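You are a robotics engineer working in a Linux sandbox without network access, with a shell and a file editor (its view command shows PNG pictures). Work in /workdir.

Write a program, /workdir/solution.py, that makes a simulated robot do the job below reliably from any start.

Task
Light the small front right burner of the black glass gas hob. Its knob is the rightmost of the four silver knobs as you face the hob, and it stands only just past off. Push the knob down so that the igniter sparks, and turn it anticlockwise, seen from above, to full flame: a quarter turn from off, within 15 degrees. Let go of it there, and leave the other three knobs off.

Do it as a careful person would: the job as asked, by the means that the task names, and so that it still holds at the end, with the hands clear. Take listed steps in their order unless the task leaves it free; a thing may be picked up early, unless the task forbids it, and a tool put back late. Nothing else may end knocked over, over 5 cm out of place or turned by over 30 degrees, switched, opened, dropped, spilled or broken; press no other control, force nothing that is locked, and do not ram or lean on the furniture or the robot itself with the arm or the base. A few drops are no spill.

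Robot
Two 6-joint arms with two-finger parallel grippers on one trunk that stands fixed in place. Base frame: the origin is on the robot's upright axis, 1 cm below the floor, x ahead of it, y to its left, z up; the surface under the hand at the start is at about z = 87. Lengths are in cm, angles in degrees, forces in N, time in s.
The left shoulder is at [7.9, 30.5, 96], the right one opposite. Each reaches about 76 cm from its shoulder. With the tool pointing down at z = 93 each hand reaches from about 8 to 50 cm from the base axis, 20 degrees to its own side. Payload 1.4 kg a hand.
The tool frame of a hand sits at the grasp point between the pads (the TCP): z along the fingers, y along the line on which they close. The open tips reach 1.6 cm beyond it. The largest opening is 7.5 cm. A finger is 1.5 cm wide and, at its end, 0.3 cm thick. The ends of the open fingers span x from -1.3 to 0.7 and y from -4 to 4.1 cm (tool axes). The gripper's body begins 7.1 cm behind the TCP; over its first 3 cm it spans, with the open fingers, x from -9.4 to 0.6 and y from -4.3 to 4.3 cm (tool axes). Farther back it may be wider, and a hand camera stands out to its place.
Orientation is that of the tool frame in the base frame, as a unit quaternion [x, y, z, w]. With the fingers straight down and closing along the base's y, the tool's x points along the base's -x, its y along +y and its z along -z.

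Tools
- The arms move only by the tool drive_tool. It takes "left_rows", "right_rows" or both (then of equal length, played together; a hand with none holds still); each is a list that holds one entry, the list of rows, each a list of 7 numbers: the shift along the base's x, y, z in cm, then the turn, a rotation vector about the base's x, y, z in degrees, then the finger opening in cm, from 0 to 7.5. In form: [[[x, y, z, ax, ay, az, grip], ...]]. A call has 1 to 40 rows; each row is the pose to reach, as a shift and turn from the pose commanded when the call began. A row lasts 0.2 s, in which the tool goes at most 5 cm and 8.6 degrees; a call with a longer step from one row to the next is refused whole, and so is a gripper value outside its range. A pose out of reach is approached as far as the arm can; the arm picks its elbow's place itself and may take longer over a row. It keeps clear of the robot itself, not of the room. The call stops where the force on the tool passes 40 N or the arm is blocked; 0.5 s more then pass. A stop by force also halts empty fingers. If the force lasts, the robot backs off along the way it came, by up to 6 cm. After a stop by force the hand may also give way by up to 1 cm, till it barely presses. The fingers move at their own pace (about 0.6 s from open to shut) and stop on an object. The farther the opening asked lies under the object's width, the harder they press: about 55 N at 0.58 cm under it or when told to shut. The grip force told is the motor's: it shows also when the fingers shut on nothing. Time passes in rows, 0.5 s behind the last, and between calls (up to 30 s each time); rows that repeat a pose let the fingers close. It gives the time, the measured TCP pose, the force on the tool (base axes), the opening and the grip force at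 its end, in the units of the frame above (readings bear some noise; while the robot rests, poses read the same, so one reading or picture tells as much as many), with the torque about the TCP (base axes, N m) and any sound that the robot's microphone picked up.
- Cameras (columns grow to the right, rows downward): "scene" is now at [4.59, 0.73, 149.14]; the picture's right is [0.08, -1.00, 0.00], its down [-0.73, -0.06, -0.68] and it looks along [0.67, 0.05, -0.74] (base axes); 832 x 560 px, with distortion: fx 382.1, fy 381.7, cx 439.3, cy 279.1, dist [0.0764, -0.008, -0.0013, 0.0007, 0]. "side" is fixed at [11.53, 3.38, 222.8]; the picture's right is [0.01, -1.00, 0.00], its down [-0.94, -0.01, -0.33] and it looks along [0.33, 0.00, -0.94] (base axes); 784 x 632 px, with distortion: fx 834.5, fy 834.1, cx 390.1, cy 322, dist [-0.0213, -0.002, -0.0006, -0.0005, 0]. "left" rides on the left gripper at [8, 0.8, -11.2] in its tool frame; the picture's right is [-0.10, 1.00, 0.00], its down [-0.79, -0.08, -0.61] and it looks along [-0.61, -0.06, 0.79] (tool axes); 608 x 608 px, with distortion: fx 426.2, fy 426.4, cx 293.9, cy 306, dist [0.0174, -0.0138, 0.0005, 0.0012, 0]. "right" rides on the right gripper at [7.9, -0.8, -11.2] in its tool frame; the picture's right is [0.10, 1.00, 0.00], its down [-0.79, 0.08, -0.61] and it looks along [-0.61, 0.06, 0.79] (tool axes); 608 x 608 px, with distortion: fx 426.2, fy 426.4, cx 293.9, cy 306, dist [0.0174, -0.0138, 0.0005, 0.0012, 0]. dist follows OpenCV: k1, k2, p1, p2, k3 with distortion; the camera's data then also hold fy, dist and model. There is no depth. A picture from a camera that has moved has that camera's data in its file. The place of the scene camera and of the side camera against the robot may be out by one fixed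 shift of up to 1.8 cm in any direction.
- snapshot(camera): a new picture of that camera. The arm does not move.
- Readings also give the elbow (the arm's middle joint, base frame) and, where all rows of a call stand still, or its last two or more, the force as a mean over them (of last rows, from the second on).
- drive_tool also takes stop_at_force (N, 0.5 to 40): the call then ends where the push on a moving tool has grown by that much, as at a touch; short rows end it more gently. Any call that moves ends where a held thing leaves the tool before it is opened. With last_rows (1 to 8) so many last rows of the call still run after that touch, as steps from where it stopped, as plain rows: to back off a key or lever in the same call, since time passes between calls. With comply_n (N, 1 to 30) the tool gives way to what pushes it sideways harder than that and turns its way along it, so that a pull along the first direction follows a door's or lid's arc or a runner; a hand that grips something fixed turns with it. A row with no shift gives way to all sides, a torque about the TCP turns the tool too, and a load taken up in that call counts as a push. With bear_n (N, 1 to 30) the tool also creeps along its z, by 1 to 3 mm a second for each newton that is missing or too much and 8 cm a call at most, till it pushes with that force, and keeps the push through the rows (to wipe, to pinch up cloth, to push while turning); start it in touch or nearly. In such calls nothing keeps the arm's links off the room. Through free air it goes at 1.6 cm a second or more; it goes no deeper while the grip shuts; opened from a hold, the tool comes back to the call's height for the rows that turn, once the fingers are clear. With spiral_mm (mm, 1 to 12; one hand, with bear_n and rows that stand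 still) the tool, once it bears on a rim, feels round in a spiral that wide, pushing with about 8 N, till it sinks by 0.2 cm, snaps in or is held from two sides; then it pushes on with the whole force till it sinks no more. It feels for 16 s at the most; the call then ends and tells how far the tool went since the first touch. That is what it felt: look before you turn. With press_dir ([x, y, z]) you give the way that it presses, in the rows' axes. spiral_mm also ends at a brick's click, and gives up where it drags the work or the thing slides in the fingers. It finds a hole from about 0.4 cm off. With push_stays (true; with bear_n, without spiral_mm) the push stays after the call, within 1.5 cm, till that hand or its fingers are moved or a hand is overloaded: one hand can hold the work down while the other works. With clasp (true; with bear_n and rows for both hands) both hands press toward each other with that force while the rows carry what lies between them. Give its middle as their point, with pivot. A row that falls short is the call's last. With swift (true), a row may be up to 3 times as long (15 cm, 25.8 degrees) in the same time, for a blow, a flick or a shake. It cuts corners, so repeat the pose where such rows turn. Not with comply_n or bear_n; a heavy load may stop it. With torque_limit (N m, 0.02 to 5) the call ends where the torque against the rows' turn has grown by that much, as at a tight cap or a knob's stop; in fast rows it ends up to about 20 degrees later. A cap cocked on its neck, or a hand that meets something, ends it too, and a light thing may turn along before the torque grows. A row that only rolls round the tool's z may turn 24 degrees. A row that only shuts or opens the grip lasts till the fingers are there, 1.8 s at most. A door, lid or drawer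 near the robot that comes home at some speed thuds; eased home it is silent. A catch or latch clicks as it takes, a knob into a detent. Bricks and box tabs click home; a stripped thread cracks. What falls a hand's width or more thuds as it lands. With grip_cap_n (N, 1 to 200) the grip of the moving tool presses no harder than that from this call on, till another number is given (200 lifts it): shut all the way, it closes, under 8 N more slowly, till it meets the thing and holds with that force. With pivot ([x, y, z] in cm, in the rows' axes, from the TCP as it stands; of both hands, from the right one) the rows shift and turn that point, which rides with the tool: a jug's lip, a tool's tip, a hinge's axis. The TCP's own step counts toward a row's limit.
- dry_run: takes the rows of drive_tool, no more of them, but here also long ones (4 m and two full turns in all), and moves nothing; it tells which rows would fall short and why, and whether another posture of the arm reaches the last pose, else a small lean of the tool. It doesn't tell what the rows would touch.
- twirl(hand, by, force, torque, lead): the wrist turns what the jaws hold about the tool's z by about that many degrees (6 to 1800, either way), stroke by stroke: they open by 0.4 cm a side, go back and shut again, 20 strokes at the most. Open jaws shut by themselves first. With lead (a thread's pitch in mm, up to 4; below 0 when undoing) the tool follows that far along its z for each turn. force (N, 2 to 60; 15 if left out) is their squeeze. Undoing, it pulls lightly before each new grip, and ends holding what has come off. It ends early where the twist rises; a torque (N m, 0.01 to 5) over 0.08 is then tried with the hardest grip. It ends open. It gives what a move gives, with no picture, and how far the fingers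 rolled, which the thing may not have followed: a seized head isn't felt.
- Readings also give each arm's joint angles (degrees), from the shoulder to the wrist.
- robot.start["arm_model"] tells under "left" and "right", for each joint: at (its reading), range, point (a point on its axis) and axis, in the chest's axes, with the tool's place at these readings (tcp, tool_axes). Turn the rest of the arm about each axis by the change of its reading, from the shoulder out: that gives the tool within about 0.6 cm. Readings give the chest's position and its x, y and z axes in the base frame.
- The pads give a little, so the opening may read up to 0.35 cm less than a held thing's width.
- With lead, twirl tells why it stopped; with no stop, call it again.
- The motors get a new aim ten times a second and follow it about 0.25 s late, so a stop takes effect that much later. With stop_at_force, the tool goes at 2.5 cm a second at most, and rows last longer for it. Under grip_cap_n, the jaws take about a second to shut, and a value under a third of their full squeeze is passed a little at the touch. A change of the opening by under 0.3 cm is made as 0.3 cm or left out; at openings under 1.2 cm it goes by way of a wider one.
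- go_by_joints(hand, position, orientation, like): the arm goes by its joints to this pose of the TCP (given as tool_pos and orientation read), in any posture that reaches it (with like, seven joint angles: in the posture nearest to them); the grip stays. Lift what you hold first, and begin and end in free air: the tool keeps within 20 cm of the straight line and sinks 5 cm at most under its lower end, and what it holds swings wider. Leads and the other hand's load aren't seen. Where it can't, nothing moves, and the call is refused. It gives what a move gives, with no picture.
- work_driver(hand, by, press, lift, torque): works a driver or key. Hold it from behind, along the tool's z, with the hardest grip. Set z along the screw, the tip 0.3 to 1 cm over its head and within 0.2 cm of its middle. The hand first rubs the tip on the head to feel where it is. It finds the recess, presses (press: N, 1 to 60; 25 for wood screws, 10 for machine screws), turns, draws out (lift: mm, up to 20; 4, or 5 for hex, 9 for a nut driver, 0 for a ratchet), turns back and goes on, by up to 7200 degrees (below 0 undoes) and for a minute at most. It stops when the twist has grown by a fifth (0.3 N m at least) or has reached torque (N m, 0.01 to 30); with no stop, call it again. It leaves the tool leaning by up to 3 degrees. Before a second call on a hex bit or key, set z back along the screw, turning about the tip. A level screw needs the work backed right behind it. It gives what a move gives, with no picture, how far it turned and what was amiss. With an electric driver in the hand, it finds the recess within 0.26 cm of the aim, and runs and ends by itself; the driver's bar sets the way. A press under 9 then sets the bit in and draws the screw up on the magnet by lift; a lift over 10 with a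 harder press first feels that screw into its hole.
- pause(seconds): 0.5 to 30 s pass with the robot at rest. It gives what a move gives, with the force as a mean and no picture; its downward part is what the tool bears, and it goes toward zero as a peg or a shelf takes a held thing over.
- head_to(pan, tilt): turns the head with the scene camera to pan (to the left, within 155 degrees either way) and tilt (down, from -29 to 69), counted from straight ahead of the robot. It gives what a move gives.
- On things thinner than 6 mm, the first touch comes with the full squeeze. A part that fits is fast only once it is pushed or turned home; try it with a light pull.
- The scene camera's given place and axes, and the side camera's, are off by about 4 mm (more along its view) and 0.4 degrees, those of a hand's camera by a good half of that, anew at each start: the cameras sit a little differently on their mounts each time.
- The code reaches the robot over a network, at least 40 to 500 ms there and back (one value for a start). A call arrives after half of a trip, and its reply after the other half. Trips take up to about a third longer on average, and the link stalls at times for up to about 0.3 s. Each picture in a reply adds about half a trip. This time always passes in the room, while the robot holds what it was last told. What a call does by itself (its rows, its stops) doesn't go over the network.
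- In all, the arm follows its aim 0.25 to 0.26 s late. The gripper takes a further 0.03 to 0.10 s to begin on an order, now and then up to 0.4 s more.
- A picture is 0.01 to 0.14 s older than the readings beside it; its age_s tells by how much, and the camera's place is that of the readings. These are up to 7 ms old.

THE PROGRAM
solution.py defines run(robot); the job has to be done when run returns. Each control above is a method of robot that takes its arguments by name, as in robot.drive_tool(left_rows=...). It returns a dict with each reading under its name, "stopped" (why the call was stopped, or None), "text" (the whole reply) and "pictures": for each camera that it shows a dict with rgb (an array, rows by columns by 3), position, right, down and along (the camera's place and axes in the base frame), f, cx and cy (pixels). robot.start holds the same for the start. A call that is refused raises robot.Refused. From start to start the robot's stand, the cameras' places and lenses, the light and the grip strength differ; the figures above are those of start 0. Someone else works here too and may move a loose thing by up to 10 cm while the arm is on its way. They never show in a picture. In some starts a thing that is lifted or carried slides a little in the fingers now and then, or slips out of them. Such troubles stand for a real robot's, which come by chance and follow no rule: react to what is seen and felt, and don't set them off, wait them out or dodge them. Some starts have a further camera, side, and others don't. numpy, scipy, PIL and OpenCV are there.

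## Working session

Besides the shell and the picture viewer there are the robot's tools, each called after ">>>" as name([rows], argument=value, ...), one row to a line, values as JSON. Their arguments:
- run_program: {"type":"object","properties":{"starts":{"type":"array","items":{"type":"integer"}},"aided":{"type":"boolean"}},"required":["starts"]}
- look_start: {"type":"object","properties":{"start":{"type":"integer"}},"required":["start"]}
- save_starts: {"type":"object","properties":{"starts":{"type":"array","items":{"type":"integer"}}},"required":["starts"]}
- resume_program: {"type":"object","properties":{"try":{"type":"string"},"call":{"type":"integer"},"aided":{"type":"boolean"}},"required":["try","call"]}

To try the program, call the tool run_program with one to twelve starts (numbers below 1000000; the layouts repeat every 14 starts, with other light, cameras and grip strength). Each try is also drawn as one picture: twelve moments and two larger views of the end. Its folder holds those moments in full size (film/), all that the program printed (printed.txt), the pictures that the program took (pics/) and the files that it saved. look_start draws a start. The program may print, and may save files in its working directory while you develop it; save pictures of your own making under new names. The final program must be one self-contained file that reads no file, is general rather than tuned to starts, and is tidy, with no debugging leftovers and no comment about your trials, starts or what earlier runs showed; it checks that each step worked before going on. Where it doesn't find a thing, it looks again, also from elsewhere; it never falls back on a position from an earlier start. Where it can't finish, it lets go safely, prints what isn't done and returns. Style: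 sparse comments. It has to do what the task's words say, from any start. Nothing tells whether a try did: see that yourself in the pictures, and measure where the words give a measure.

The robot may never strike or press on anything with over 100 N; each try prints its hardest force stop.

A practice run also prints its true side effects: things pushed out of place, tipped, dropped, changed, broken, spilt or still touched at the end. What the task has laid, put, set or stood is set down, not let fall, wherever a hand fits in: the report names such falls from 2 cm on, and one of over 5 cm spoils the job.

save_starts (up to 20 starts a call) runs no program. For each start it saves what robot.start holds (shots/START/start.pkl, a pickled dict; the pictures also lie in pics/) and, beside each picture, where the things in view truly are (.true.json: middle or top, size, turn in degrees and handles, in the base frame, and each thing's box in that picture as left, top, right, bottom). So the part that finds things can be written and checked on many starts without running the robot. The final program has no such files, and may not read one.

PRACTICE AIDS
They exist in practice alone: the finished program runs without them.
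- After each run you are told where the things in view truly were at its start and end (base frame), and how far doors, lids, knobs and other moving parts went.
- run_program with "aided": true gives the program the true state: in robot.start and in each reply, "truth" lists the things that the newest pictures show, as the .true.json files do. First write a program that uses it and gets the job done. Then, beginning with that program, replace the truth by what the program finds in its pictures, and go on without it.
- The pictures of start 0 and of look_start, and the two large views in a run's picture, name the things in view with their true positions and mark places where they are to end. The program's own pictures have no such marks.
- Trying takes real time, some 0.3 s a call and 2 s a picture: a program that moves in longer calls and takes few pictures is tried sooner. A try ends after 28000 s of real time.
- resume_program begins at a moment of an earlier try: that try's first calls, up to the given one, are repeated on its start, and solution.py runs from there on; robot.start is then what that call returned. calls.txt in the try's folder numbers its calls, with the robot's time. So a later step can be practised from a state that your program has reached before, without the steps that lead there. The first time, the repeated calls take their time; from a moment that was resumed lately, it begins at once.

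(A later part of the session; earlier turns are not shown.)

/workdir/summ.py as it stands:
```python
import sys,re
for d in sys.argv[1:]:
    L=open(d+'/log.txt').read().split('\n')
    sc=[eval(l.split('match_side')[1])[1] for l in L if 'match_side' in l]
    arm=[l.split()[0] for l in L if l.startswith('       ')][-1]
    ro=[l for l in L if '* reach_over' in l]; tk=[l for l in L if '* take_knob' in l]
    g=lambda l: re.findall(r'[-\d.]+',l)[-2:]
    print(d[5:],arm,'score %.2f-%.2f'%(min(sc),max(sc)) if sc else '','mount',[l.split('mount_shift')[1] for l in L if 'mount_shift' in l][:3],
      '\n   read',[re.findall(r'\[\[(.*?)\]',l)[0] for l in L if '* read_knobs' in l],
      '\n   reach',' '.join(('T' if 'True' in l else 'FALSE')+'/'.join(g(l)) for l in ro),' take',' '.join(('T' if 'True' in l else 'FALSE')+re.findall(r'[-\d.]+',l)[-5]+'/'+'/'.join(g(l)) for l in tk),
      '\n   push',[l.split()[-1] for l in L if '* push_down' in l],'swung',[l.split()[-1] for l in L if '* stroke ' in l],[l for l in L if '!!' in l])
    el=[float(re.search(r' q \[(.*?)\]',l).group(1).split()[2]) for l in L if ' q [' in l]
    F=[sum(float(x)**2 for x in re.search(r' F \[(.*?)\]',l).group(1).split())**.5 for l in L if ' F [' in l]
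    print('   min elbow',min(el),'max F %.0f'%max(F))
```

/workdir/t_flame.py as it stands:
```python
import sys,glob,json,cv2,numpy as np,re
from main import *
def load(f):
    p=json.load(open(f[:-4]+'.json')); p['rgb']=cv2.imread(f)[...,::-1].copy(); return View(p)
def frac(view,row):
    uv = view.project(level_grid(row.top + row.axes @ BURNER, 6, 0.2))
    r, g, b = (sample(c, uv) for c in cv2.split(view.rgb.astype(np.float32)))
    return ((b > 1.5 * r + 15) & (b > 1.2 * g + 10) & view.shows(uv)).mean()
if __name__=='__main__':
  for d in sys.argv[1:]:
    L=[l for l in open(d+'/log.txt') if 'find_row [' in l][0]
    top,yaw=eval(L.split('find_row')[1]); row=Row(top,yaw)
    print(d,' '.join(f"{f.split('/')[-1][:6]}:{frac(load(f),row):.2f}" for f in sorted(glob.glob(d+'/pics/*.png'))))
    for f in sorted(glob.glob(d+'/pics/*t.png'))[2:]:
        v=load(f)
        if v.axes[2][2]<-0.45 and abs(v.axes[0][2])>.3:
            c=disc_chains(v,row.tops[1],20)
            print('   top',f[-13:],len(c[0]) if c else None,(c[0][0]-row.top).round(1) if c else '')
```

```bash
cd /workdir && cat main.py
```

```text
"""Light the front right burner of a gas hob: push its knob down and turn it to full flame.

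The knob is too far for a grip from above. A nearly level hand takes it by its sides and
swings about its axis in short strokes, holding it down. Lengths in cm, angles in degrees.
"""
from contextlib import suppress

import cv2
import numpy as np
from scipy.ndimage import map_coordinates, maximum_filter
from scipy.optimize import least_squares
from scipy.spatial.transform import Rotation as Rot

# The hob's shape, counted from the top of its rightmost knob (x to the back, y to the left).
SPACING, RADIUS, BAND, STEM = 6.09, 1.9, 2.0, 1.45
BURNER = np.array([12.6, 6.7, 0.0])
COUNTER_DROP = 9.1

# The hand's shape, in the tool frame.
FINGER_TIP = np.array([0.55, 0.2, 1.6])
CAMERA_CORNER = np.array([10.2, 0.0, -12.3])

FULL_FLAME, TOLERANCE = 90.0, 9.0
STROKES = (28.0, 21.0, 16.5)
PITCHES = np.arange(24, 11, -0.5)
GRIP_DROP = 0.55
GOOD_FIT = 0.38
MAX_PUSH = 26.0
STIFFNESS = np.radians([80, 80, 80, 10, 10, 10])  # N m per degree
SWIVEL, SHOULDER, ELBOW, NOD, WAG, ROLL = np.eye(6)
HOVER = -8.0 * NOD
LEAST_BEND = 22.0  # a straighter elbow may pass its dead centre and lock
UP = np.array([0.0, 0.0, 1.0])


class Unfinished(Exception):
    pass


def turn(degrees):
    return Rot.from_rotvec(degrees, degrees=True).as_matrix()


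def heading(azimuth):
    return turn(UP * azimuth)[:, 0]


def azimuth_of(v):
    return np.degrees(np.arctan2(v[1], v[0]))


def unit(v):
    return v / (np.linalg.norm(v, axis=-1, keepdims=True) + 1e-12)


def blur(image, sigma):
    return cv2.GaussianBlur(image, (0, 0), sigma)


def sample(image, uv):
    return map_coordinates(image, [uv[..., 1], uv[..., 0]], order=1, mode="nearest")


def level_grid(centre, half, step):
    offsets = np.arange(-half, half + step / 2, step)
    x, y = np.meshgrid(offsets, offsets, indexing="ij")
    return centre + np.dstack([x, y, 0 * x])


class View:
    """A picture with its camera. An error is a shift and a rotation vector about some point."""

    def __init__(self, picture, place=None, axes=None):
        self.picture = picture
        self.rgb = np.asarray(picture["rgb"])
        self.place = np.array(picture["position"], float) if place is None else place
        self.axes = np.array([picture[k] for k in ("right", "down", "along")], float) if axes is None else axes

    def grey(self):
        return self.rgb.astype(np.float32).mean(2)

    def moved(self, error, about):
        rot = turn(error[3:])
        return View(self.picture, about + error[:3] + rot @ (self.place - about), self.axes @ rot.T)

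    def project(self, points):
        p = self.picture
        local = (points - self.place) @ self.axes.T
        depth = np.maximum(local[..., 2], 1e-3)
        x, y = np.clip(local[..., 0] / depth, -1.7, 1.7), np.clip(local[..., 1] / depth, -1.7, 1.7)
        k1, k2, p1, p2, k3 = p.get("dist", np.zeros(5))
        r = x * x + y * y
        s = 1 + r * (k1 + r * (k2 + r * k3))
        u = p["f"] * (x * s + 2 * p1 * x * y + p2 * (r + 2 * x * x)) + p["cx"]
        v = p.get("fy", p["f"]) * (y * s + p1 * (r + 2 * y * y) + 2 * p2 * x * y) + p["cy"]
        return np.stack([u, v], -1)

    def shows(self, uv, margin=3):
        h, w = self.rgb.shape[:2]
        return (uv >= margin).all(-1) & (uv < [w - margin, h - margin]).all(-1)


class Row:
    """The four knobs, given by the top of the rightmost one and the hob's yaw."""

    def __init__(self, top, yaw):
        self.top, self.yaw = np.array(top, float), yaw
        self.axes = turn(UP * yaw)
        self.tops = self.top + np.outer(np.arange(4) * SPACING, self.axes[:, 1])


def snap(view, about, error, outline, sigma, reaches):
    """Refine a camera's error by drawing an outline onto the picture's edges."""
    tone = blur(np.sqrt(view.rgb.astype(np.float32) + 10), 0.8)
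    for reach in reaches:
        now = view.moved(error, about)
        points, tangents = outline(now)
        uv = now.project(points)
        normal = unit(now.project(points + 0.01 * tangents) - uv)[:, ::-1] * [1, -1]
        steps = np.arange(-reach, reach + 0.01, 0.2)
        line, half = uv[:, None] + normal[:, None] * steps[:, None], 0.7 * normal[:, None]
        edge = np.linalg.norm([sample(t, line + half) - sample(t, line - half) for t in cv2.split(tone)], axis=0)
        best = edge.argmax(1)
        ok = (best > 0) & (best < len(steps) - 1) & view.shows(uv) & (edge.max(1) > 0.4)
        nudged = np.array([view.moved(error + d, about).project(points) for d in 0.01 * np.eye(6)])
        slope = ((nudged - uv) * normal).sum(2).T[ok] / 0.01
        miss, step = steps[best][ok], np.zeros(6)
        for noise in reach * np.array([1, 0.5, 0.25, 0.25, 0.25]):
            weighted = slope.T / (noise ** 2 + (miss - slope @ step) ** 2)
            step = np.linalg.solve(weighted @ slope + np.diag(sigma ** -2.0), weighted @ miss - error / sigma ** 2)
        error = error + step
    return error


# ---- The knobs seen from above

def disc_chains(view, centre, half):
    """Rows of bright discs on the level through centre, each from right to left, the best first."""
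    step = 0.2
    grid = level_grid(centre, half, step)
    uv = view.project(grid)
    flat = blur(sample(np.log(blur(view.grey(), 0.6) + 25), uv), 1.0)

    def ring(radius):
        shifts = [np.round(heading(a)[:2] * radius / step).astype(int) for a in np.arange(16) * 22.5]
        return np.sort([np.roll(flat, s, (0, 1)) for s in shifts], axis=0)

    contrast = blur(np.minimum(flat, ring(0.63 * RADIUS)[1]) - ring(1.33 * RADIUS)[10:14].mean(0), 1.0)
    peaks = (contrast == maximum_filter(contrast, 15)) & (contrast > 0.15) & view.shows(uv)
    discs, contrast = grid[peaks], contrast[peaks]
    chains = []
    for first in range(len(discs)):
        for second in range(len(discs)):
            link = discs[second] - discs[first]
            if abs(np.linalg.norm(link) / SPACING - 1) > 0.25 or abs(azimuth_of(link) - 90) > 35:
                continue
            chain = [first, second]
            while len(chain) < 4:
                gaps = np.linalg.norm(discs - 2 * discs[chain[-1]] + discs[chain[-2]], axis=1)
                if gaps.min() > 1.0:
                    break
                chain.append(gaps.argmin())
            chains.append(chain)
    return [discs[c] for c in sorted(chains, key=lambda c: -contrast[c].sum())]


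def match_tops(view, row, discs, about, sigma):
    """The camera's error that lays the row's tops on these discs."""
    tops, seen = row.tops[:len(discs)], view.project(discs)
    scale = view.picture["f"] / np.linalg.norm(row.top - view.place)

    def misfit(error):
        return np.r_[(view.moved(error, about).project(tops) - seen).ravel() / (0.15 * scale), error / sigma]

    radial = np.array([heading(a) for a in range(0, 360, 10)])
    rims = (tops[:, None] + RADIUS * radial).reshape(-1, 3), np.tile(np.cross(UP, radial), (len(tops), 1))
    reaches = np.maximum(scale * np.array([0.35, 0.2, 0.12]), 1.6)
    return snap(view, about, least_squares(misfit, np.zeros(6)).x, lambda _: rims, sigma, reaches)


def find_row(view, centre):
    chains = [c for c in disc_chains(view, centre, 40) if len(c) == 4]
    if not chains:
        return None
    discs = chains[0]
    row = Row(discs[0], azimuth_of(discs[3] - discs[0]) - 90)
    error = match_tops(view, row, discs, row.top, np.array([10, 10, 10, 0.01, 0.01, 10]))
    return Row(row.top - turn(-error[3:]) @ error[:3], row.yaw - error[5])


def dot_angle(view, row, index):
    """How far a knob's dark dot stands anticlockwise from off, which is straight back."""
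    offsets = level_grid(np.zeros(3), RADIUS, 0.04)
    radius = np.linalg.norm(offsets, axis=2) / RADIUS
    face = blur(sample(view.grey(), view.project(row.tops[index] + offsets @ row.axes.T)), 1.2)
    plain = cv2.morphologyEx(face, cv2.MORPH_CLOSE, cv2.getStructuringElement(cv2.MORPH_ELLIPSE, (13, 13)))
    dark = (1 - face / (plain + 1e-3)) * ((radius > 0.65) & (radius < 0.9))
    dot = offsets[np.unravel_index(dark.argmax(), dark.shape)]
    rival = dark[np.linalg.norm(offsets - dot, axis=2) > 0.5].max()
    return (azimuth_of(dot) + 90) % 360 - 90 if dark.max() > max(0.12, 2 * rival) else None


def flame_seen(view, row):
    uv = view.project(level_grid(row.top + row.axes @ BURNER, 6, 0.2))
    r, g, b = (sample(c, uv) for c in cv2.split(view.rgb.astype(np.float32)))
    return ((b > 1.5 * r + 15) & (b > 1.2 * g + 10) & view.shows(uv)).mean() > 0.02


# ---- The knobs and fingers seen from the camera under the level hand

LOWER, UPPER, SIDE, FACE, DARK = range(5)


def side_outline(view, row):
    """Points on the knobs' rims, sides, faces and dark stems, with tangents, kinds and weights."""
    parts = []
    for top, weight in zip(row.tops, (1.5, 1.0, 0.7, 0.5)):
        towards = view.place - top
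        distance = np.hypot(*towards[:2])
        half = np.arccos(RADIUS / distance)
        across = np.arcsin(np.linspace(-0.93, 0.93, 16) * np.sin(half))
        marks = [(RADIUS, a, BAND, LOWER) for a in across]
        marks += [(RADIUS - 0.05, a, 0.02, UPPER) for a in across]
        marks += [(RADIUS, a, z, SIDE) for a in (-half, half) for z in np.linspace(0.15, 0.9, 7) * BAND]
        marks += [(RADIUS, a, z, FACE) for a in across[[0, 1, 3, 6, 9, 12, 14, 15]]
                  for z in np.linspace(0.22, 0.82, 4) * BAND]
        marks += [(STEM, a, BAND + 0.3, DARK) for a in across[[0, 2, 4, 6, 9, 11, 13, 15]]]
        r, a, z, kind = np.array(marks).T
        radial = np.c_[np.cos(a), np.sin(a), 0 * a] @ turn(UP * azimuth_of(towards)).T
        points = top + r[:, None] * radial - np.outer(z, UP)
        tangents = np.where((kind == SIDE)[:, None], UP, np.cross(UP, radial))
        rays, seen = unit((points - view.place)[:, :2]), np.ones(len(a), bool)
        for x, y, _ in row.tops - view.place:
            if np.hypot(x, y) < distance - 0.01:
                seen &= np.abs(rays @ [y, -x]) > RADIUS + 0.05
        parts.append(np.c_[points, tangents, kind, np.full(len(a), weight)][seen])
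    parts = np.vstack(parts)
    return parts[:, :3], parts[:, 3:6], parts[:, 6].astype(int), parts[:, 7]


def side_maps(view):
    """For each kind of outline point, how well each pixel suits it."""
    tone = blur(np.log(view.rgb.astype(np.float32) + 25), 1.0)
    gy, gx = np.gradient(tone, axis=(0, 1))
    p, up = view.picture, view.axes[:, 2]
    v, u = np.indices(tone.shape[:2])
    upright = unit(np.dstack([up[0] - up[2] * (u - p["cx"]) / p["f"], up[1] - up[2] * (v - p["cy"]) / p["f"]]))
    rise = gx * upright[..., :1] + gy * upright[..., 1:]
    total = (gx ** 2 + gy ** 2).mean(2) + 1e-9
    edge, level = total / (total + 0.025 ** 2), (rise ** 2).mean(2) / total
    grey = tone.mean(2)
    dark = np.clip((np.percentile(grey, 3) + 0.5 - grey) / 0.4, 0, 1)
    rim = edge * level ** 2
    return np.float32([rim * (rise.sum(2) > 0), rim, 0.7 * edge * (1 - level) ** 6, -edge * level, 0.6 * dark])


def match_side(view, row, about, prior, reach=40):
    """The camera's error that lays the row on the knobs' sides, and how well it fits."""
    maps = side_maps(view)
    pad = 2 * reach + 2
    coarse = [np.pad(blur(m, 2.0)[::2, ::2], pad) for m in maps]
    sight = unit(row.top - view.place)
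    level = unit(np.cross(UP, sight))
    sideways = np.array([level, np.cross(sight, level)])
    slope = (view.project(row.top - 0.1 * sideways) - view.project(row.top)).T / 0.1

    def slid(depth, spin):
        error = prior + np.r_[sight * depth + (turn(spin) - np.eye(3)) @ (about - row.top), spin]
        now = view.moved(error, about)
        points, _, kinds, weights = side_outline(now, row)
        uv = now.project(points)
        ok = view.shows(uv, -2 * reach)
        total = np.zeros((2 * reach + 1,) * 2, np.float32)
        for (u, v), kind, weight in zip(np.round(uv[ok] / 2).astype(int) + pad, kinds[ok], np.float32(weights[ok])):
            total += weight * coarse[kind][v - reach:v + reach + 1, u - reach:u + reach + 1]
        shift = np.array(np.unravel_index(total.argmax(), total.shape))[::-1] - reach
        error[:3] += np.linalg.solve(slope, 2.0 * shift) @ sideways
        return total.max() / weights.sum(), error

    def edges(now):
        points, tangents, kinds, _ = side_outline(now, row)
        return points[kinds <= SIDE], tangents[kinds <= SIDE]

    def score(error):
        now = view.moved(error, about)
        points, _, kinds, weights = side_outline(now, row)
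        uv = now.project(points)
        weights = weights * view.shows(uv)
        total = sum(weights[kinds == k] @ sample(m, uv[kinds == k]) for k, m in enumerate(maps))
        return total / (weights[kinds != FACE].sum() + 10)

    spins = [sight * roll + UP * yaw + level * pitch for roll in range(-6, 7, 2)
             for yaw, pitch in ((0, 0), (-3, -3), (-3, 3), (3, -3), (3, 3))]
    guesses = sorted((slid(d, s) for d in np.linspace(-1.8, 1.8, 7) for s in spins), key=lambda g: -g[0])
    sigma = np.array([1.5, 1.5, 1.5, 3, 3, 3])
    best = max((snap(view, about, e, edges, sigma, (5, 3, 2, 2)) for _, e in guesses[:10]), key=score)
    one_along = best + np.r_[SPACING * row.axes[:, 1], 0, 0, 0]  # fits as well if a knob lies farther right
    return best, score(best) if score(one_along) < 0.85 * score(best) else 0.0


def mount_shift(view, place, axes, opening):
    """How far the camera sits from its given place, in its own axes, by the dark fingertips."""
    tips = place + np.array([(FINGER_TIP + [0, opening / 2, 0]) * [1, s, 1] for s in (-1, 1)]) @ axes.T
    grey, found = blur(view.grey(), 0.7), []
    for u, v in np.round(view.project(tips)).astype(int):
        patch = cv2.resize(grey[v - 25:v + 50, u - 35:u + 35], None, fx=4, fy=4)
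        dark, light = np.percentile(patch, 5), np.median(patch[:100])
        _, labels = cv2.connectedComponents(np.uint8(patch < dark + 0.35 * (light - dark)))
        rows, columns = np.nonzero(labels == np.bincount(labels[-1], minlength=2)[1:].argmax() + 1)
        if light < dark + 30 or not len(rows) or rows.min() == 0:
            return None
        found.append([u - 35 + (columns[rows < rows.min() + 12].mean() - 1.5) / 4, v - 25 + (rows.min() - 2) / 4])

    def misfit(shift):
        return (View(view.picture, view.place + shift @ view.axes, view.axes).project(tips) - found).ravel()

    fit = least_squares(misfit, np.zeros(3))
    return fit.x if np.abs(fit.fun).max() < 2.5 and np.linalg.norm(fit.x) < 1.3 else None


# ---- The arm

class Arm:
    """Plans in joint angles and sends the tool poses that belong to them."""

    def __init__(self, robot, side):
        self.robot, self.side, self.reply = robot, side, robot.start
        model, used = robot.start["arm_model"][side], [0, 1, 3, 4, 5, 6]
        chest, chest_axes = np.array(robot.start["chest position"]), np.array(robot.start["chest axes"])
        self.zero, self.limits = np.array(model["at"])[used], np.array(model["range"])[used].T
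< truncated lines 332-379 >
... + force * slant @ jacobian[:3] / 100 / STIFFNESS

    def follow(self, path):
        for begin in range(0, len(path), 40):
            part = np.clip(path[begin:begin + 40], self.limits[0] + 1, self.limits[1] - 1)
            origin, axes = self.pose(self.aim)
            rows = [np.r_[place - origin, Rot.from_matrix(rot @ axes.T).as_rotvec(degrees=True), self.opening].tolist()
                    for place, rot in map(self.pose, part)]
            self.reply = self.robot.drive_tool(**{f"{self.side}_rows": [rows]})
            self.aim = part[-1]
            if self.reply["stopped"] or f"{self.side} hand out of reach" in self.reply["text"]:
                self.relax()
                raise Unfinished(f"the arm fell short ({self.reply['stopped'] or 'out of reach'})")

    def relax(self):
        """Bring the aim back to where the arm is."""
        self.aim = self.joints()
        with suppress(self.robot.Refused):
            self.robot.go_by_joints(hand=self.side, position=self.reading("tool_pos").tolist(),
                                    orientation=self.reading("orientation").tolist(),
                                    like=self.reading("joint angles").tolist())

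    def move(self, *targets, pace=3.0, hold=1):
        """Go through these joint angles by about pace cm a row, and rest for hold rows."""
        path, last = [], self.aim
        for q in targets:
            if q is None:
                raise Unfinished("a pose on the way is out of reach")
            speeds = np.array([self.chain(last + (q - last) * t)[2] @ np.radians(q - last) for t in (0, 0.5, 1)])
            shift, spin = np.linalg.norm(speeds.reshape(3, 2, 3), axis=2).max(0)
            count = int(max(shift / pace, np.degrees(spin) / 7.5)) + 1
            path += [last + (q - last) * (i + 1) / count for i in range(count)]
            last = q
        self.follow(path + [last] * hold)

    def grip(self, opening):
        self.opening = opening
        self.follow([self.aim] * 4)

    def clicked(self):
        return "click" in str(self.reply.get("heard", ""))


def grip_joints(arm, row, error, azimuth, pitch, offset=0.0):
    """The joint readings at which the pads truly lie at the knob's sides."""
    axes = Rot.from_euler("ZY", [azimuth, 90 + pitch], degrees=True).as_matrix()
    depth = np.interp(pitch, (12, 16), (0.55, 0.3))  # nearer the tips where the reach is scarce
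    place = row.top - GRIP_DROP * UP - depth * axes[:, 2] + offset
    return arm.solve(place - error[:3], turn(-error[3:]) @ axes)


def stroke_ends(arm, row, sweep):
    """The hand's first and last azimuth, clear of the next knob and of the hob's corner."""
    lowest = azimuth_of(row.top - arm.shoulder) - abs(sweep) / 2
    lowest = np.clip(lowest, row.yaw - 12, row.yaw + 42 - abs(sweep))
    return lowest - min(sweep, 0), lowest + max(sweep, 0)


def stroke_pitch(arm, row, error, sweep):
    """The steepest pitch within reach, which keeps the camera off the counter; 0 if there is none."""
    for pitch in PITCHES:
        postures = [grip_joints(arm, row, error, azimuth, pitch) for azimuth in stroke_ends(arm, row, sweep)]
        if all(q is not None and q @ ELBOW > max(2 * pitch - 9, LEAST_BEND + 4) for q in postures):
            return pitch
    return 0.0


# ---- The job

class Job:
    def __init__(self, robot):
        self.robot = robot
        self.arms = [Arm(robot, "right"), Arm(robot, "left")]
        self.arm = self.row = None
        self.error = np.zeros(6)  # the hand's true pose against its reading
        self.at_knob = False
        self.extra_push = 6.0

    def snapshot(self, camera):
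        return View(self.robot.snapshot(camera=camera)["pictures"][camera])

    def find_hob(self):
        centre = np.array(self.robot.start["chest position"]) + [65, 0, -1]
        for pan, tilt in ((5, 40), (-10, 35), (20, 45), (0, 52), (5, 28)):
            self.robot.head_to(pan=pan, tilt=tilt)
            self.robot.pause(seconds=0.5)
            self.row = find_row(self.snapshot("scene"), centre)
            if self.row is None and "side" in self.robot.start["pictures"]:
                self.row = find_row(self.snapshot("side"), centre)
            if self.row is not None:
                return
        raise Unfinished("the four knobs were not found")

    def choose_arm(self):
        """The right arm stays farther from the other knobs, so it is taken wherever it reaches well."""
        def merit(arm):
            pitch = stroke_pitch(arm, self.row, np.zeros(6), STROKES[1])
            if not pitch:
                return -np.linalg.norm(self.row.top - arm.shoulder)
            return min(pitch, 12 + pitch / 3) + 2 * (arm.side == "right") - 2 * arm.failures

        self.arm = max(self.arms, key=merit)
        self.arm.move(self.rest())

    def rest(self):
        shoulder = self.arm.shoulder
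        azimuth = 0.6 * azimuth_of(self.row.top - shoulder)
        place = np.r_[(shoulder + 48 * heading(azimuth))[:2], self.row.top[2] + 12]
        return self.arm.solve(place, Rot.from_euler("ZY", [azimuth, 125], degrees=True).as_matrix())

    def top_posture(self, height, pixel):
        """The hand rolled so that its camera looks down along the knobs, between the fingers."""
        arm, row = self.arm, self.row
        first = View(self.robot.start["pictures"][arm.side])

        def misfit(q):
            place, axes = arm.pose(q)
            rot = axes @ arm.tool_axes.T
            view = View(first.picture, place + rot @ (first.place - arm.tcp), first.axes @ rot.T)
            uv = view.project(row.tops) - [first.picture["cx"], first.picture["cy"]]
            return np.r_[(uv[0] - pixel) / [60, 15], uv[2, 0] / 60, (place[2] - row.top[2] - height) / 0.3,
                         np.hypot(*(view.place - row.top)[:2]) / 6, (q @ WAG - 90) / 40]

        guess = [25, 60, 30, 40, 90, 100 if arm.side == "left" else -100]
        return least_squares(misfit, guess, bounds=([-20, 0, 26, -80, 45, -105], [60, 90, 120, 80, 135, 105])).x

    def read_knobs(self):
        """The angles of the knobs in view, the rightmost first, and the hand's error there."""
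        arm, row = self.arm, self.row
        arm.opening = 7.5
        for height, pixel in ((8, (0, -170)), (11, (40, -140)), (8, (-40, -200))):
            q = self.top_posture(height, pixel)
            rolled = self.rest() + ROLL * (q @ ROLL)
            arm.move(rolled, q, hold=3)
            view, tcp = self.snapshot(arm.side), arm.read_pose()[0]
            arm.move(rolled, self.rest())
            for discs in disc_chains(view, row.tops[1], 20)[:1]:
                error = match_tops(view, row, discs, tcp, np.array([2, 2, 2, 3, 3, 3.0]))
                angles = [dot_angle(view.moved(error, tcp), row, i) for i in range(len(discs))]
                slack = SPACING * (0.8 if len(discs) == 4 else 0.5)
                if angles[0] is not None and abs(error[1]) < slack and np.abs(error[:3]).max() < 5:
                    return angles, error
        raise Unfinished("the knob's mark could not be read")

    def sight_knob(self):
        """Measure the hand's error with its own camera."""
        arm = self.arm
        arm.reply = self.robot.pause(seconds=0.5)
        view = self.snapshot(arm.side)
        place, axes = arm.read_pose()
        if arm.mount is None:
            arm.mount = mount_shift(view, place, axes, arm.reading("grip_width"))
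        if arm.mount is not None:
            view = View(view.picture, view.place + arm.mount @ view.axes, view.axes)
        error, score = match_side(view, self.row, place, self.error)
        if score > GOOD_FIT:
            self.error = error
        return score > GOOD_FIT

    def wrist_step(self):
        """The wrist's move onto the knob, then the knob's depth on the pads and the camera's clearance."""
        arm, goal = self.arm, self.row.top - GRIP_DROP * UP
        q = arm.joints()
        shift = arm.read_pose()[0] + self.error[:3] - arm.pose(q)[0]

        def tool_point(x, point):
            place, axes = arm.pose(q + x[0] * NOD + x[1] * WAG)
            return place + shift + turn(self.error[3:]) @ axes @ point

        x = least_squares(lambda x: tool_point(x, [0, 0, x[2]]) - goal, np.zeros(3)).x
        return x[0] * NOD + x[1] * WAG, x[2], tool_point(x, CAMERA_CORNER)[2] - self.row.top[2] + COUNTER_DROP

    def hover_joints(self, sweep, back, up=0.0, dip=0.0):
        arm, row = self.arm, self.row
        pitch = stroke_pitch(arm, row, self.error, sweep)
        offset = up * UP - back * heading(azimuth_of(row.top - arm.shoulder))
        q = grip_joints(arm, row, self.error, stroke_ends(arm, row, sweep)[0], max(pitch, PITCHES[-1]) + dip, offset)
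        if q is None or not (pitch or back):
            raise Unfinished("the knob is out of reach")
        return q + HOVER

    def reach_over_knob(self, sweep, standoff):
        """The heavy joints stick, but trail evenly while the arm keeps stretching."""
        arm = self.arm
        arm.opening = 5.6 if arm.side == "right" else 5.2
        arm.move(self.hover_joints(sweep, *standoff))
        if not self.sight_knob():
            return False
        self.at_knob = True
        arm.move(self.hover_joints(sweep, 1.5), pace=1.5)
        if not self.sight_knob():
            return False
        trail = (arm.aim - arm.joints()) * (SHOULDER + ELBOW)
        arm.move(self.hover_joints(sweep, 0) + trail, pace=1.0)
        if not self.sight_knob():
            return False
        _, depth, clearance = self.wrist_step()
        return -0.7 < depth < 0.9 and clearance > 0.9

    def take_knob(self):
        """Only the light wrist joints move: first sideways, then down round the knob."""
        arm = self.arm
        for _ in range(3):
            wag = self.wrist_step()[0] @ WAG
            if abs(wag) > 0.5:
                arm.move(arm.aim + wag * WAG, pace=0.5)
        for share, slack in zip(np.geomspace(0.75, 0.25, 8), np.linspace(0.6, 1.2, 8)):
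            step = self.wrist_step()[0]
            if np.abs(step).max() > slack:
                arm.move(arm.aim + share * step, pace=0.6, hold=3)
        step, depth, clearance = self.wrist_step()
        if np.abs(step).max() > 1.2 or depth > 0.9 or clearance < 0.8 or arm.joints() @ ELBOW < LEAST_BEND:
            return False
        arm.grip(0.0)
        return abs(arm.reading("grip_width") - 2 * RADIUS) < 0.5

    def push_down(self, q):
        """Press ever harder till the igniter clicks. Gives the force that holds the knob down."""
        for force in np.arange(6, MAX_PUSH + 1, 2):
            self.arm.move(self.arm.pressing(q, force), pace=1.0)
            if self.arm.clicked():
                return min(1.2 * force + self.extra_push, MAX_PUSH)
        return None

    def push_and_turn(self, sweep):
        """One stroke with the knob held down. Gives the angle swung, or None without a spark."""
        arm = self.arm
        path = [arm.joints()]
        place, axes = arm.pose(path[0])
        pivot = place + axes[:, 2] * self.wrist_step()[1]
        force = self.push_down(path[0])
        if force is None:
            arm.move(path[0], pace=1.5)
            return None
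        arm.move(arm.pressing(path[0], force), pace=1.2, hold=2)
        for rot in turn(np.outer(np.linspace(0, sweep, 11)[1:], UP)):
            q = arm.solve(pivot + rot @ (place - pivot), rot @ axes)
            if q is None or q @ ELBOW < LEAST_BEND:
                break
            path.append(q)
        arm.move(*[arm.pressing(q, force) for q in path], hold=5)
        arm.move(path[-1], pace=1.5)
        return azimuth_of(arm.read_pose()[1][:, 1]) - azimuth_of(axes[:, 1])

    def let_go(self):
        arm = self.arm
        if not self.at_knob:
            return
        if arm.reading("grip_width") < 5:
            arm.grip(5.3)
        raised = arm.aim + HOVER - 2.5 * SHOULDER
        arm.move(raised, pace=1.2)
        place, axes = arm.pose(raised)
        arm.move(arm.solve(place - 9 * heading(azimuth_of(place - arm.shoulder)), axes), pace=2.0, hold=0)
        self.at_knob = False

    def stroke(self, sweep):
        for standoff in ((7, 1.2, 5), (6, 1.5, 3), (8, 0.8, 8), (7, 2.5, 0), (7, 1.2, 5)):
            gripped = self.reach_over_knob(sweep, standoff) and self.take_knob()
            swung = self.push_and_turn(sweep) if gripped else None
            self.let_go()
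            if swung is not None:
                return swung
        raise Unfinished("the igniter did not click" if gripped else "the knob could not be gripped")

    def turn_knob(self, remaining):
        for _ in range(8):
            easy = [s for s in STROKES if stroke_pitch(self.arm, self.row, self.error, s) >= 14]
            count = int(abs(remaining) / max(easy, default=STROKES[-1])) + 1
            remaining -= self.stroke(remaining / count + np.sign(remaining))
            if abs(remaining) < 4:
                break
        self.arm.move(self.rest())

    def burner_lit(self):
        if flame_seen(self.snapshot("scene"), self.row):
            return True
        return flame_seen(self.snapshot(self.arm.side).moved(self.error, self.arm.read_pose()[0]), self.row)

    def light(self):
        """Gives the knobs' angles once the flame is seen and its knob stands at full."""
        for arm in self.arms:
            arm.move(arm.home)
        self.find_hob()
        self.choose_arm()
        angles, error = self.read_knobs()
        self.error = np.r_[0.7 * error[:3], 0, 0, 0]
        for _ in range(3):
            self.turn_knob(FULL_FLAME - angles[0])
            angles, _ = self.read_knobs()
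            lit = self.burner_lit()
            if lit and abs(angles[0] - FULL_FLAME) < TOLERANCE:
                return angles
            if not lit:
                self.extra_push += 4
        if not lit:
            self.turn_knob(-angles[0])
            raise Unfinished("no flame came, so the knob was turned back towards off")
        raise Unfinished(f"the burner is lit, but its knob stands at {angles[0]:.0f} degrees")

    def withdraw(self):
        for _ in range(3):
            with suppress(Unfinished, self.robot.Refused):
                if self.arm is not None:
                    self.let_go()
                    self.arm.move(self.rest(), self.arm.home)
                    self.arm.failures += 1
                    self.arm = None
        return self.arm is None


def run(robot):
    job = Job(robot)
    for _ in range(5):
        try:
            angles = job.light()
        except (Unfinished, robot.Refused) as reason:
            trouble = reason
            if job.withdraw():
                continue
            break
        print(f"The burner is lit and its knob stands at {angles[0]:.0f} degrees.")
        if any(angle is not None and abs(angle) > TOLERANCE for angle in angles[1:]):
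            print("Not done: another knob does not stand at off.")
        return
    print(f"Not done: the burner is not known to be at full flame; {trouble}.")
```

```bash
cd /workdir && ls runs | tail -12 && python3 summ.py runs/017* 2>&1 | tail -80; cat ends.py
```

```text
014_start13
015_start13
016_start11
016_start12
016_start17
017_start13
017_start19
017_start29
017_start31
017_start45
017_start59
017_start73
017_start13 r score 0.54-0.64 mount [' [0.12, -0.29, -0.08]'] 
   read ['12.77, 2.29, 0.76', '17.49, 2.29, 2.23', '89.26, 0.76, 0.76'] 
   reach T0.5/4.14 T0.43/4.17 T0.53/4.34 T0.48/4.23  take T0.23/0.27/4.02 T0.65/0.17/3.88 T0.45/0.24/4.13 T-0.26/0.18/4.0 
   push ['15.6', '13.2', '15.6', '13.2'] swung ['25.55', '25.02', '23.34'] ['!! Unfinished ("the arm fell short (stopped in row 5 (right hand): the force on the tool changed by as much as was asked; the commanded pose now lies on the row\'s line, as far along as the tool got)",)']
   min elbow 23.9 max F 17
017_start19 l score 0.56-0.65 mount [' [0.0, 0.33, 0.17]'] 
   read ['11.31, 0.76, 0.76, -0.76', '87.65, 0.76, 0.76, 0.76'] 
   reach T0.53/1.81 T0.34/3.18 T0.31/3.5 T0.47/3.62  take T-0.19/0.41/1.69 T0.73/0.24/3.23 T-0.23/0.11/3.2 T0.35/0.27/3.66 
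   push ['18.0', '18.0', '13.2', '15.6'] swung ['27.75', '18.09', '17.13', '16.81'] []
   min elbow 29.3 max F 20
017_start29 l score 0.53-0.64 mount [' [-0.09, 0.12, 0.09]'] 
   read ['11.31, 0.74, 0.76, 2.23', '87.65, 0.74, 0.74, 0.76'] 
   reach T0.32/3.51 T0.41/3.56 T0.44/3.85 T0.29/3.54  take T-0.22/0.19/3.41 T0.27/0.27/3.6 T0.14/0.29/3.79 T0.48/0.15/3.5 
   push ['15.6', '15.6', '15.6', '15.6'] swung ['19.91', '19.81', '20.08', '19.44'] []
   min elbow 28.6 max F 15
017_start31 r score 0.51-0.60 mount [' [0.03, -0.14, -0.15]'] 
   read ['13.11, 0.76, 0.76, None', '87.77, 0.74, None, None'] 
   reach T0.29/1.96 T0.35/1.86 T0.44/1.92  take T0.32/-0.12/1.59 T-0.47/-0.09/1.2 T0.49/0.01/1.42 
   push ['13.2', '13.2', '13.2'] swung ['23.79', '27.39', '26.78'] []
   min elbow 22.8 max F 15
017_start45 r score 0.53-0.65 mount [' [-0.08, -0.32, 0.62]'] 
   read ['12.77, 2.23, 2.23, 2.23', '89.26, 2.23, 2.23, 0.74'] 
   reach T0.54/2.07 T0.4/1.96 T0.37/1.96  take T0.41/0.29/1.86 T0.16/0.28/2.0 T0.18/0.18/1.69 
   push ['13.2', '15.6', '15.6'] swung ['26.74', '23.33', '27.68'] []
   min elbow 23.1 max F 17
017_start59 r score 0.54-0.61 mount [' [0.1, 0.08, 0.19]'] 
   read ['12.77, 0.76, 0.74, 0.74', '89.26, 0.76, 0.74, 0.74'] 
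   reach T0.35/2.02 T0.3/1.95 T0.27/2.37 T0.36/2.52  take T0.04/0.1/1.89 T0.03/-0.13/1.54 T0.43/0.02/2.07 T-0.35/0.07/2.23 
   push ['13.2', '15.6', '13.2', '13.2'] swung ['23.84', '24.66', '14.8', '14.64'] []
   min elbow 23.3 max F 16
017_start73 r score 0.54-0.63 mount [' [0.04, -0.04, -0.5]'] 
   read ['13.11, 0.76, -0.76, -0.76', '89.26, 0.76, None, None'] 
   reach T0.53/2.29 T0.32/2.19 T0.38/2.25 T0.24/2.09  take T-0.43/-0.03/1.75 T-0.15/-0.08/1.61 T-0.07/0.03/1.83 T-0.41/-0.02/1.81 
   push ['13.2', '13.2', '15.6', '13.2'] swung ['19.87', '19.65', '19.03', '19.11'] []
   min elbow 25.3 max F 15
import sys,glob,cv2,numpy as np
from t_flame import *
ims=[]
for d in sys.argv[1:]:
    f=sorted(glob.glob(d+'/pics/*scene.png'))
    v0=load(f[1]); row=find_row(v0,np.array([65,0,95.]))
    v=load(f[-1]); u,w=v.project(row.top+row.axes@[6,8,0]).astype(int)
    im=cv2.resize(v.rgb[w-50:w+50,u-75:u+75,::-1],None,fx=2,fy=2,interpolation=cv2.INTER_CUBIC)
    cv2.putText(im,d.split('_')[-1]+' %.2f'%frac(v,row),(4,14),0,.45,(0,255,255),1); ims.append(im)
while len(ims)%4: ims.append(ims[0]*0)
cv2.imwrite('m.png',np.vstack([np.hstack(ims[i:i+4]) for i in range(0,len(ims),4)]))
```

```bash
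cd /workdir && sed -n 325,385p main.py; cp main.py solution.py; python3 -m pyflakes solution.py 2>&1 | head; wc -l solution.py
```

```text
    def __init__(self, robot, side):
        self.robot, self.side, self.reply = robot, side, robot.start
        model, used = robot.start["arm_model"][side], [0, 1, 3, 4, 5, 6]
        chest, chest_axes = np.array(robot.start["chest position"]), np.array(robot.start["chest axes"])
        self.zero, self.limits = np.array(model["at"])[used], np.array(model["range"])[used].T
        self.points = chest + np.array(model["point"])[used] @ chest_axes
        self.hinges = unit(np.array(model["axis"])[used] @ chest_axes)
        self.tcp = chest + np.array(model["tcp"]) @ chest_axes
        self.tool_axes = Rot.from_matrix((np.array(model["tool_axes"]) @ chest_axes).T).as_matrix()
        self.shoulder = self.points[0]
        lifted = self.solve(self.tcp + UP * np.clip(chest[2] + 2 - self.tcp[2], 0, 10), self.tool_axes, self.zero)
        self.home = self.zero if lifted is None else lifted
        self.aim, self.opening = self.zero.copy(), 7.5
        self.mount, self.failures = None, 0

    def reading(self, name):
        return np.array(self.reply[f"{self.side}_{name}"], float)

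    def joints(self):
        return np.delete(self.reading("joint angles"), 2)

    def read_pose(self):
        return self.reading("tool_pos"), Rot.from_quat(self.reading("orientation")).as_matrix()

    def chain(self, q):
        """The tool's place and axes, and its Jacobian in cm and radians per radian."""
        rot, shift, points, hinges = np.eye(3), np.zeros(3), [], []
        for point, hinge, step in zip(self.points, self.hinges, turn(self.hinges * (q - self.zero)[:, None])):
            points.append(rot @ point + shift)
            hinges.append(rot @ hinge)
            shift, rot = shift + rot @ (point - step @ point), rot @ step
        place = rot @ self.tcp + shift
        return place, rot @ self.tool_axes, np.c_[np.cross(hinges, place - points), hinges].T

    def pose(self, q):
        return self.chain(q)[:2]

    def solve(self, place, axes, guess=(25, 55, 50, 0, 90, 0)):
        q = np.array(guess, float)
        for _ in range(25):
            at, rot, jacobian = self.chain(q)
            miss = np.r_[place - at, Rot.from_matrix(axes @ rot.T).as_rotvec()]
            if np.abs(miss).max() < 1e-3:
                return q
            step = np.degrees(np.linalg.lstsq(jacobian, miss, rcond=None)[0])
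            q = np.clip(q + step / max(1, np.abs(step).max() / 20), *self.limits)
        return None

    def pressing(self, q, force):
        """The aim at which the soft joints stay at q while the tool pushes down with this force."""
        place, _, jacobian = self.chain(q)
        slant = 0.5 * heading(azimuth_of(place - self.shoulder)) - UP  # spares the soft wrist
        return q + force * slant @ jacobian[:3] / 100 / STIFFNESS

    def follow(self, path):
        for begin in range(0, len(path), 40):
            part = np.clip(path[begin:begin + 40], self.limits[0] + 1, self.limits[1] - 1)
            origin, axes = self.pose(self.aim)
            rows = [np.r_[place - origin, Rot.from_matrix(rot @ axes.T).as_rotvec(degrees=True), self.opening].tolist()
                    for place, rot in map(self.pose, part)]
python3.13: No module named pyflakes
703 solution.py
```

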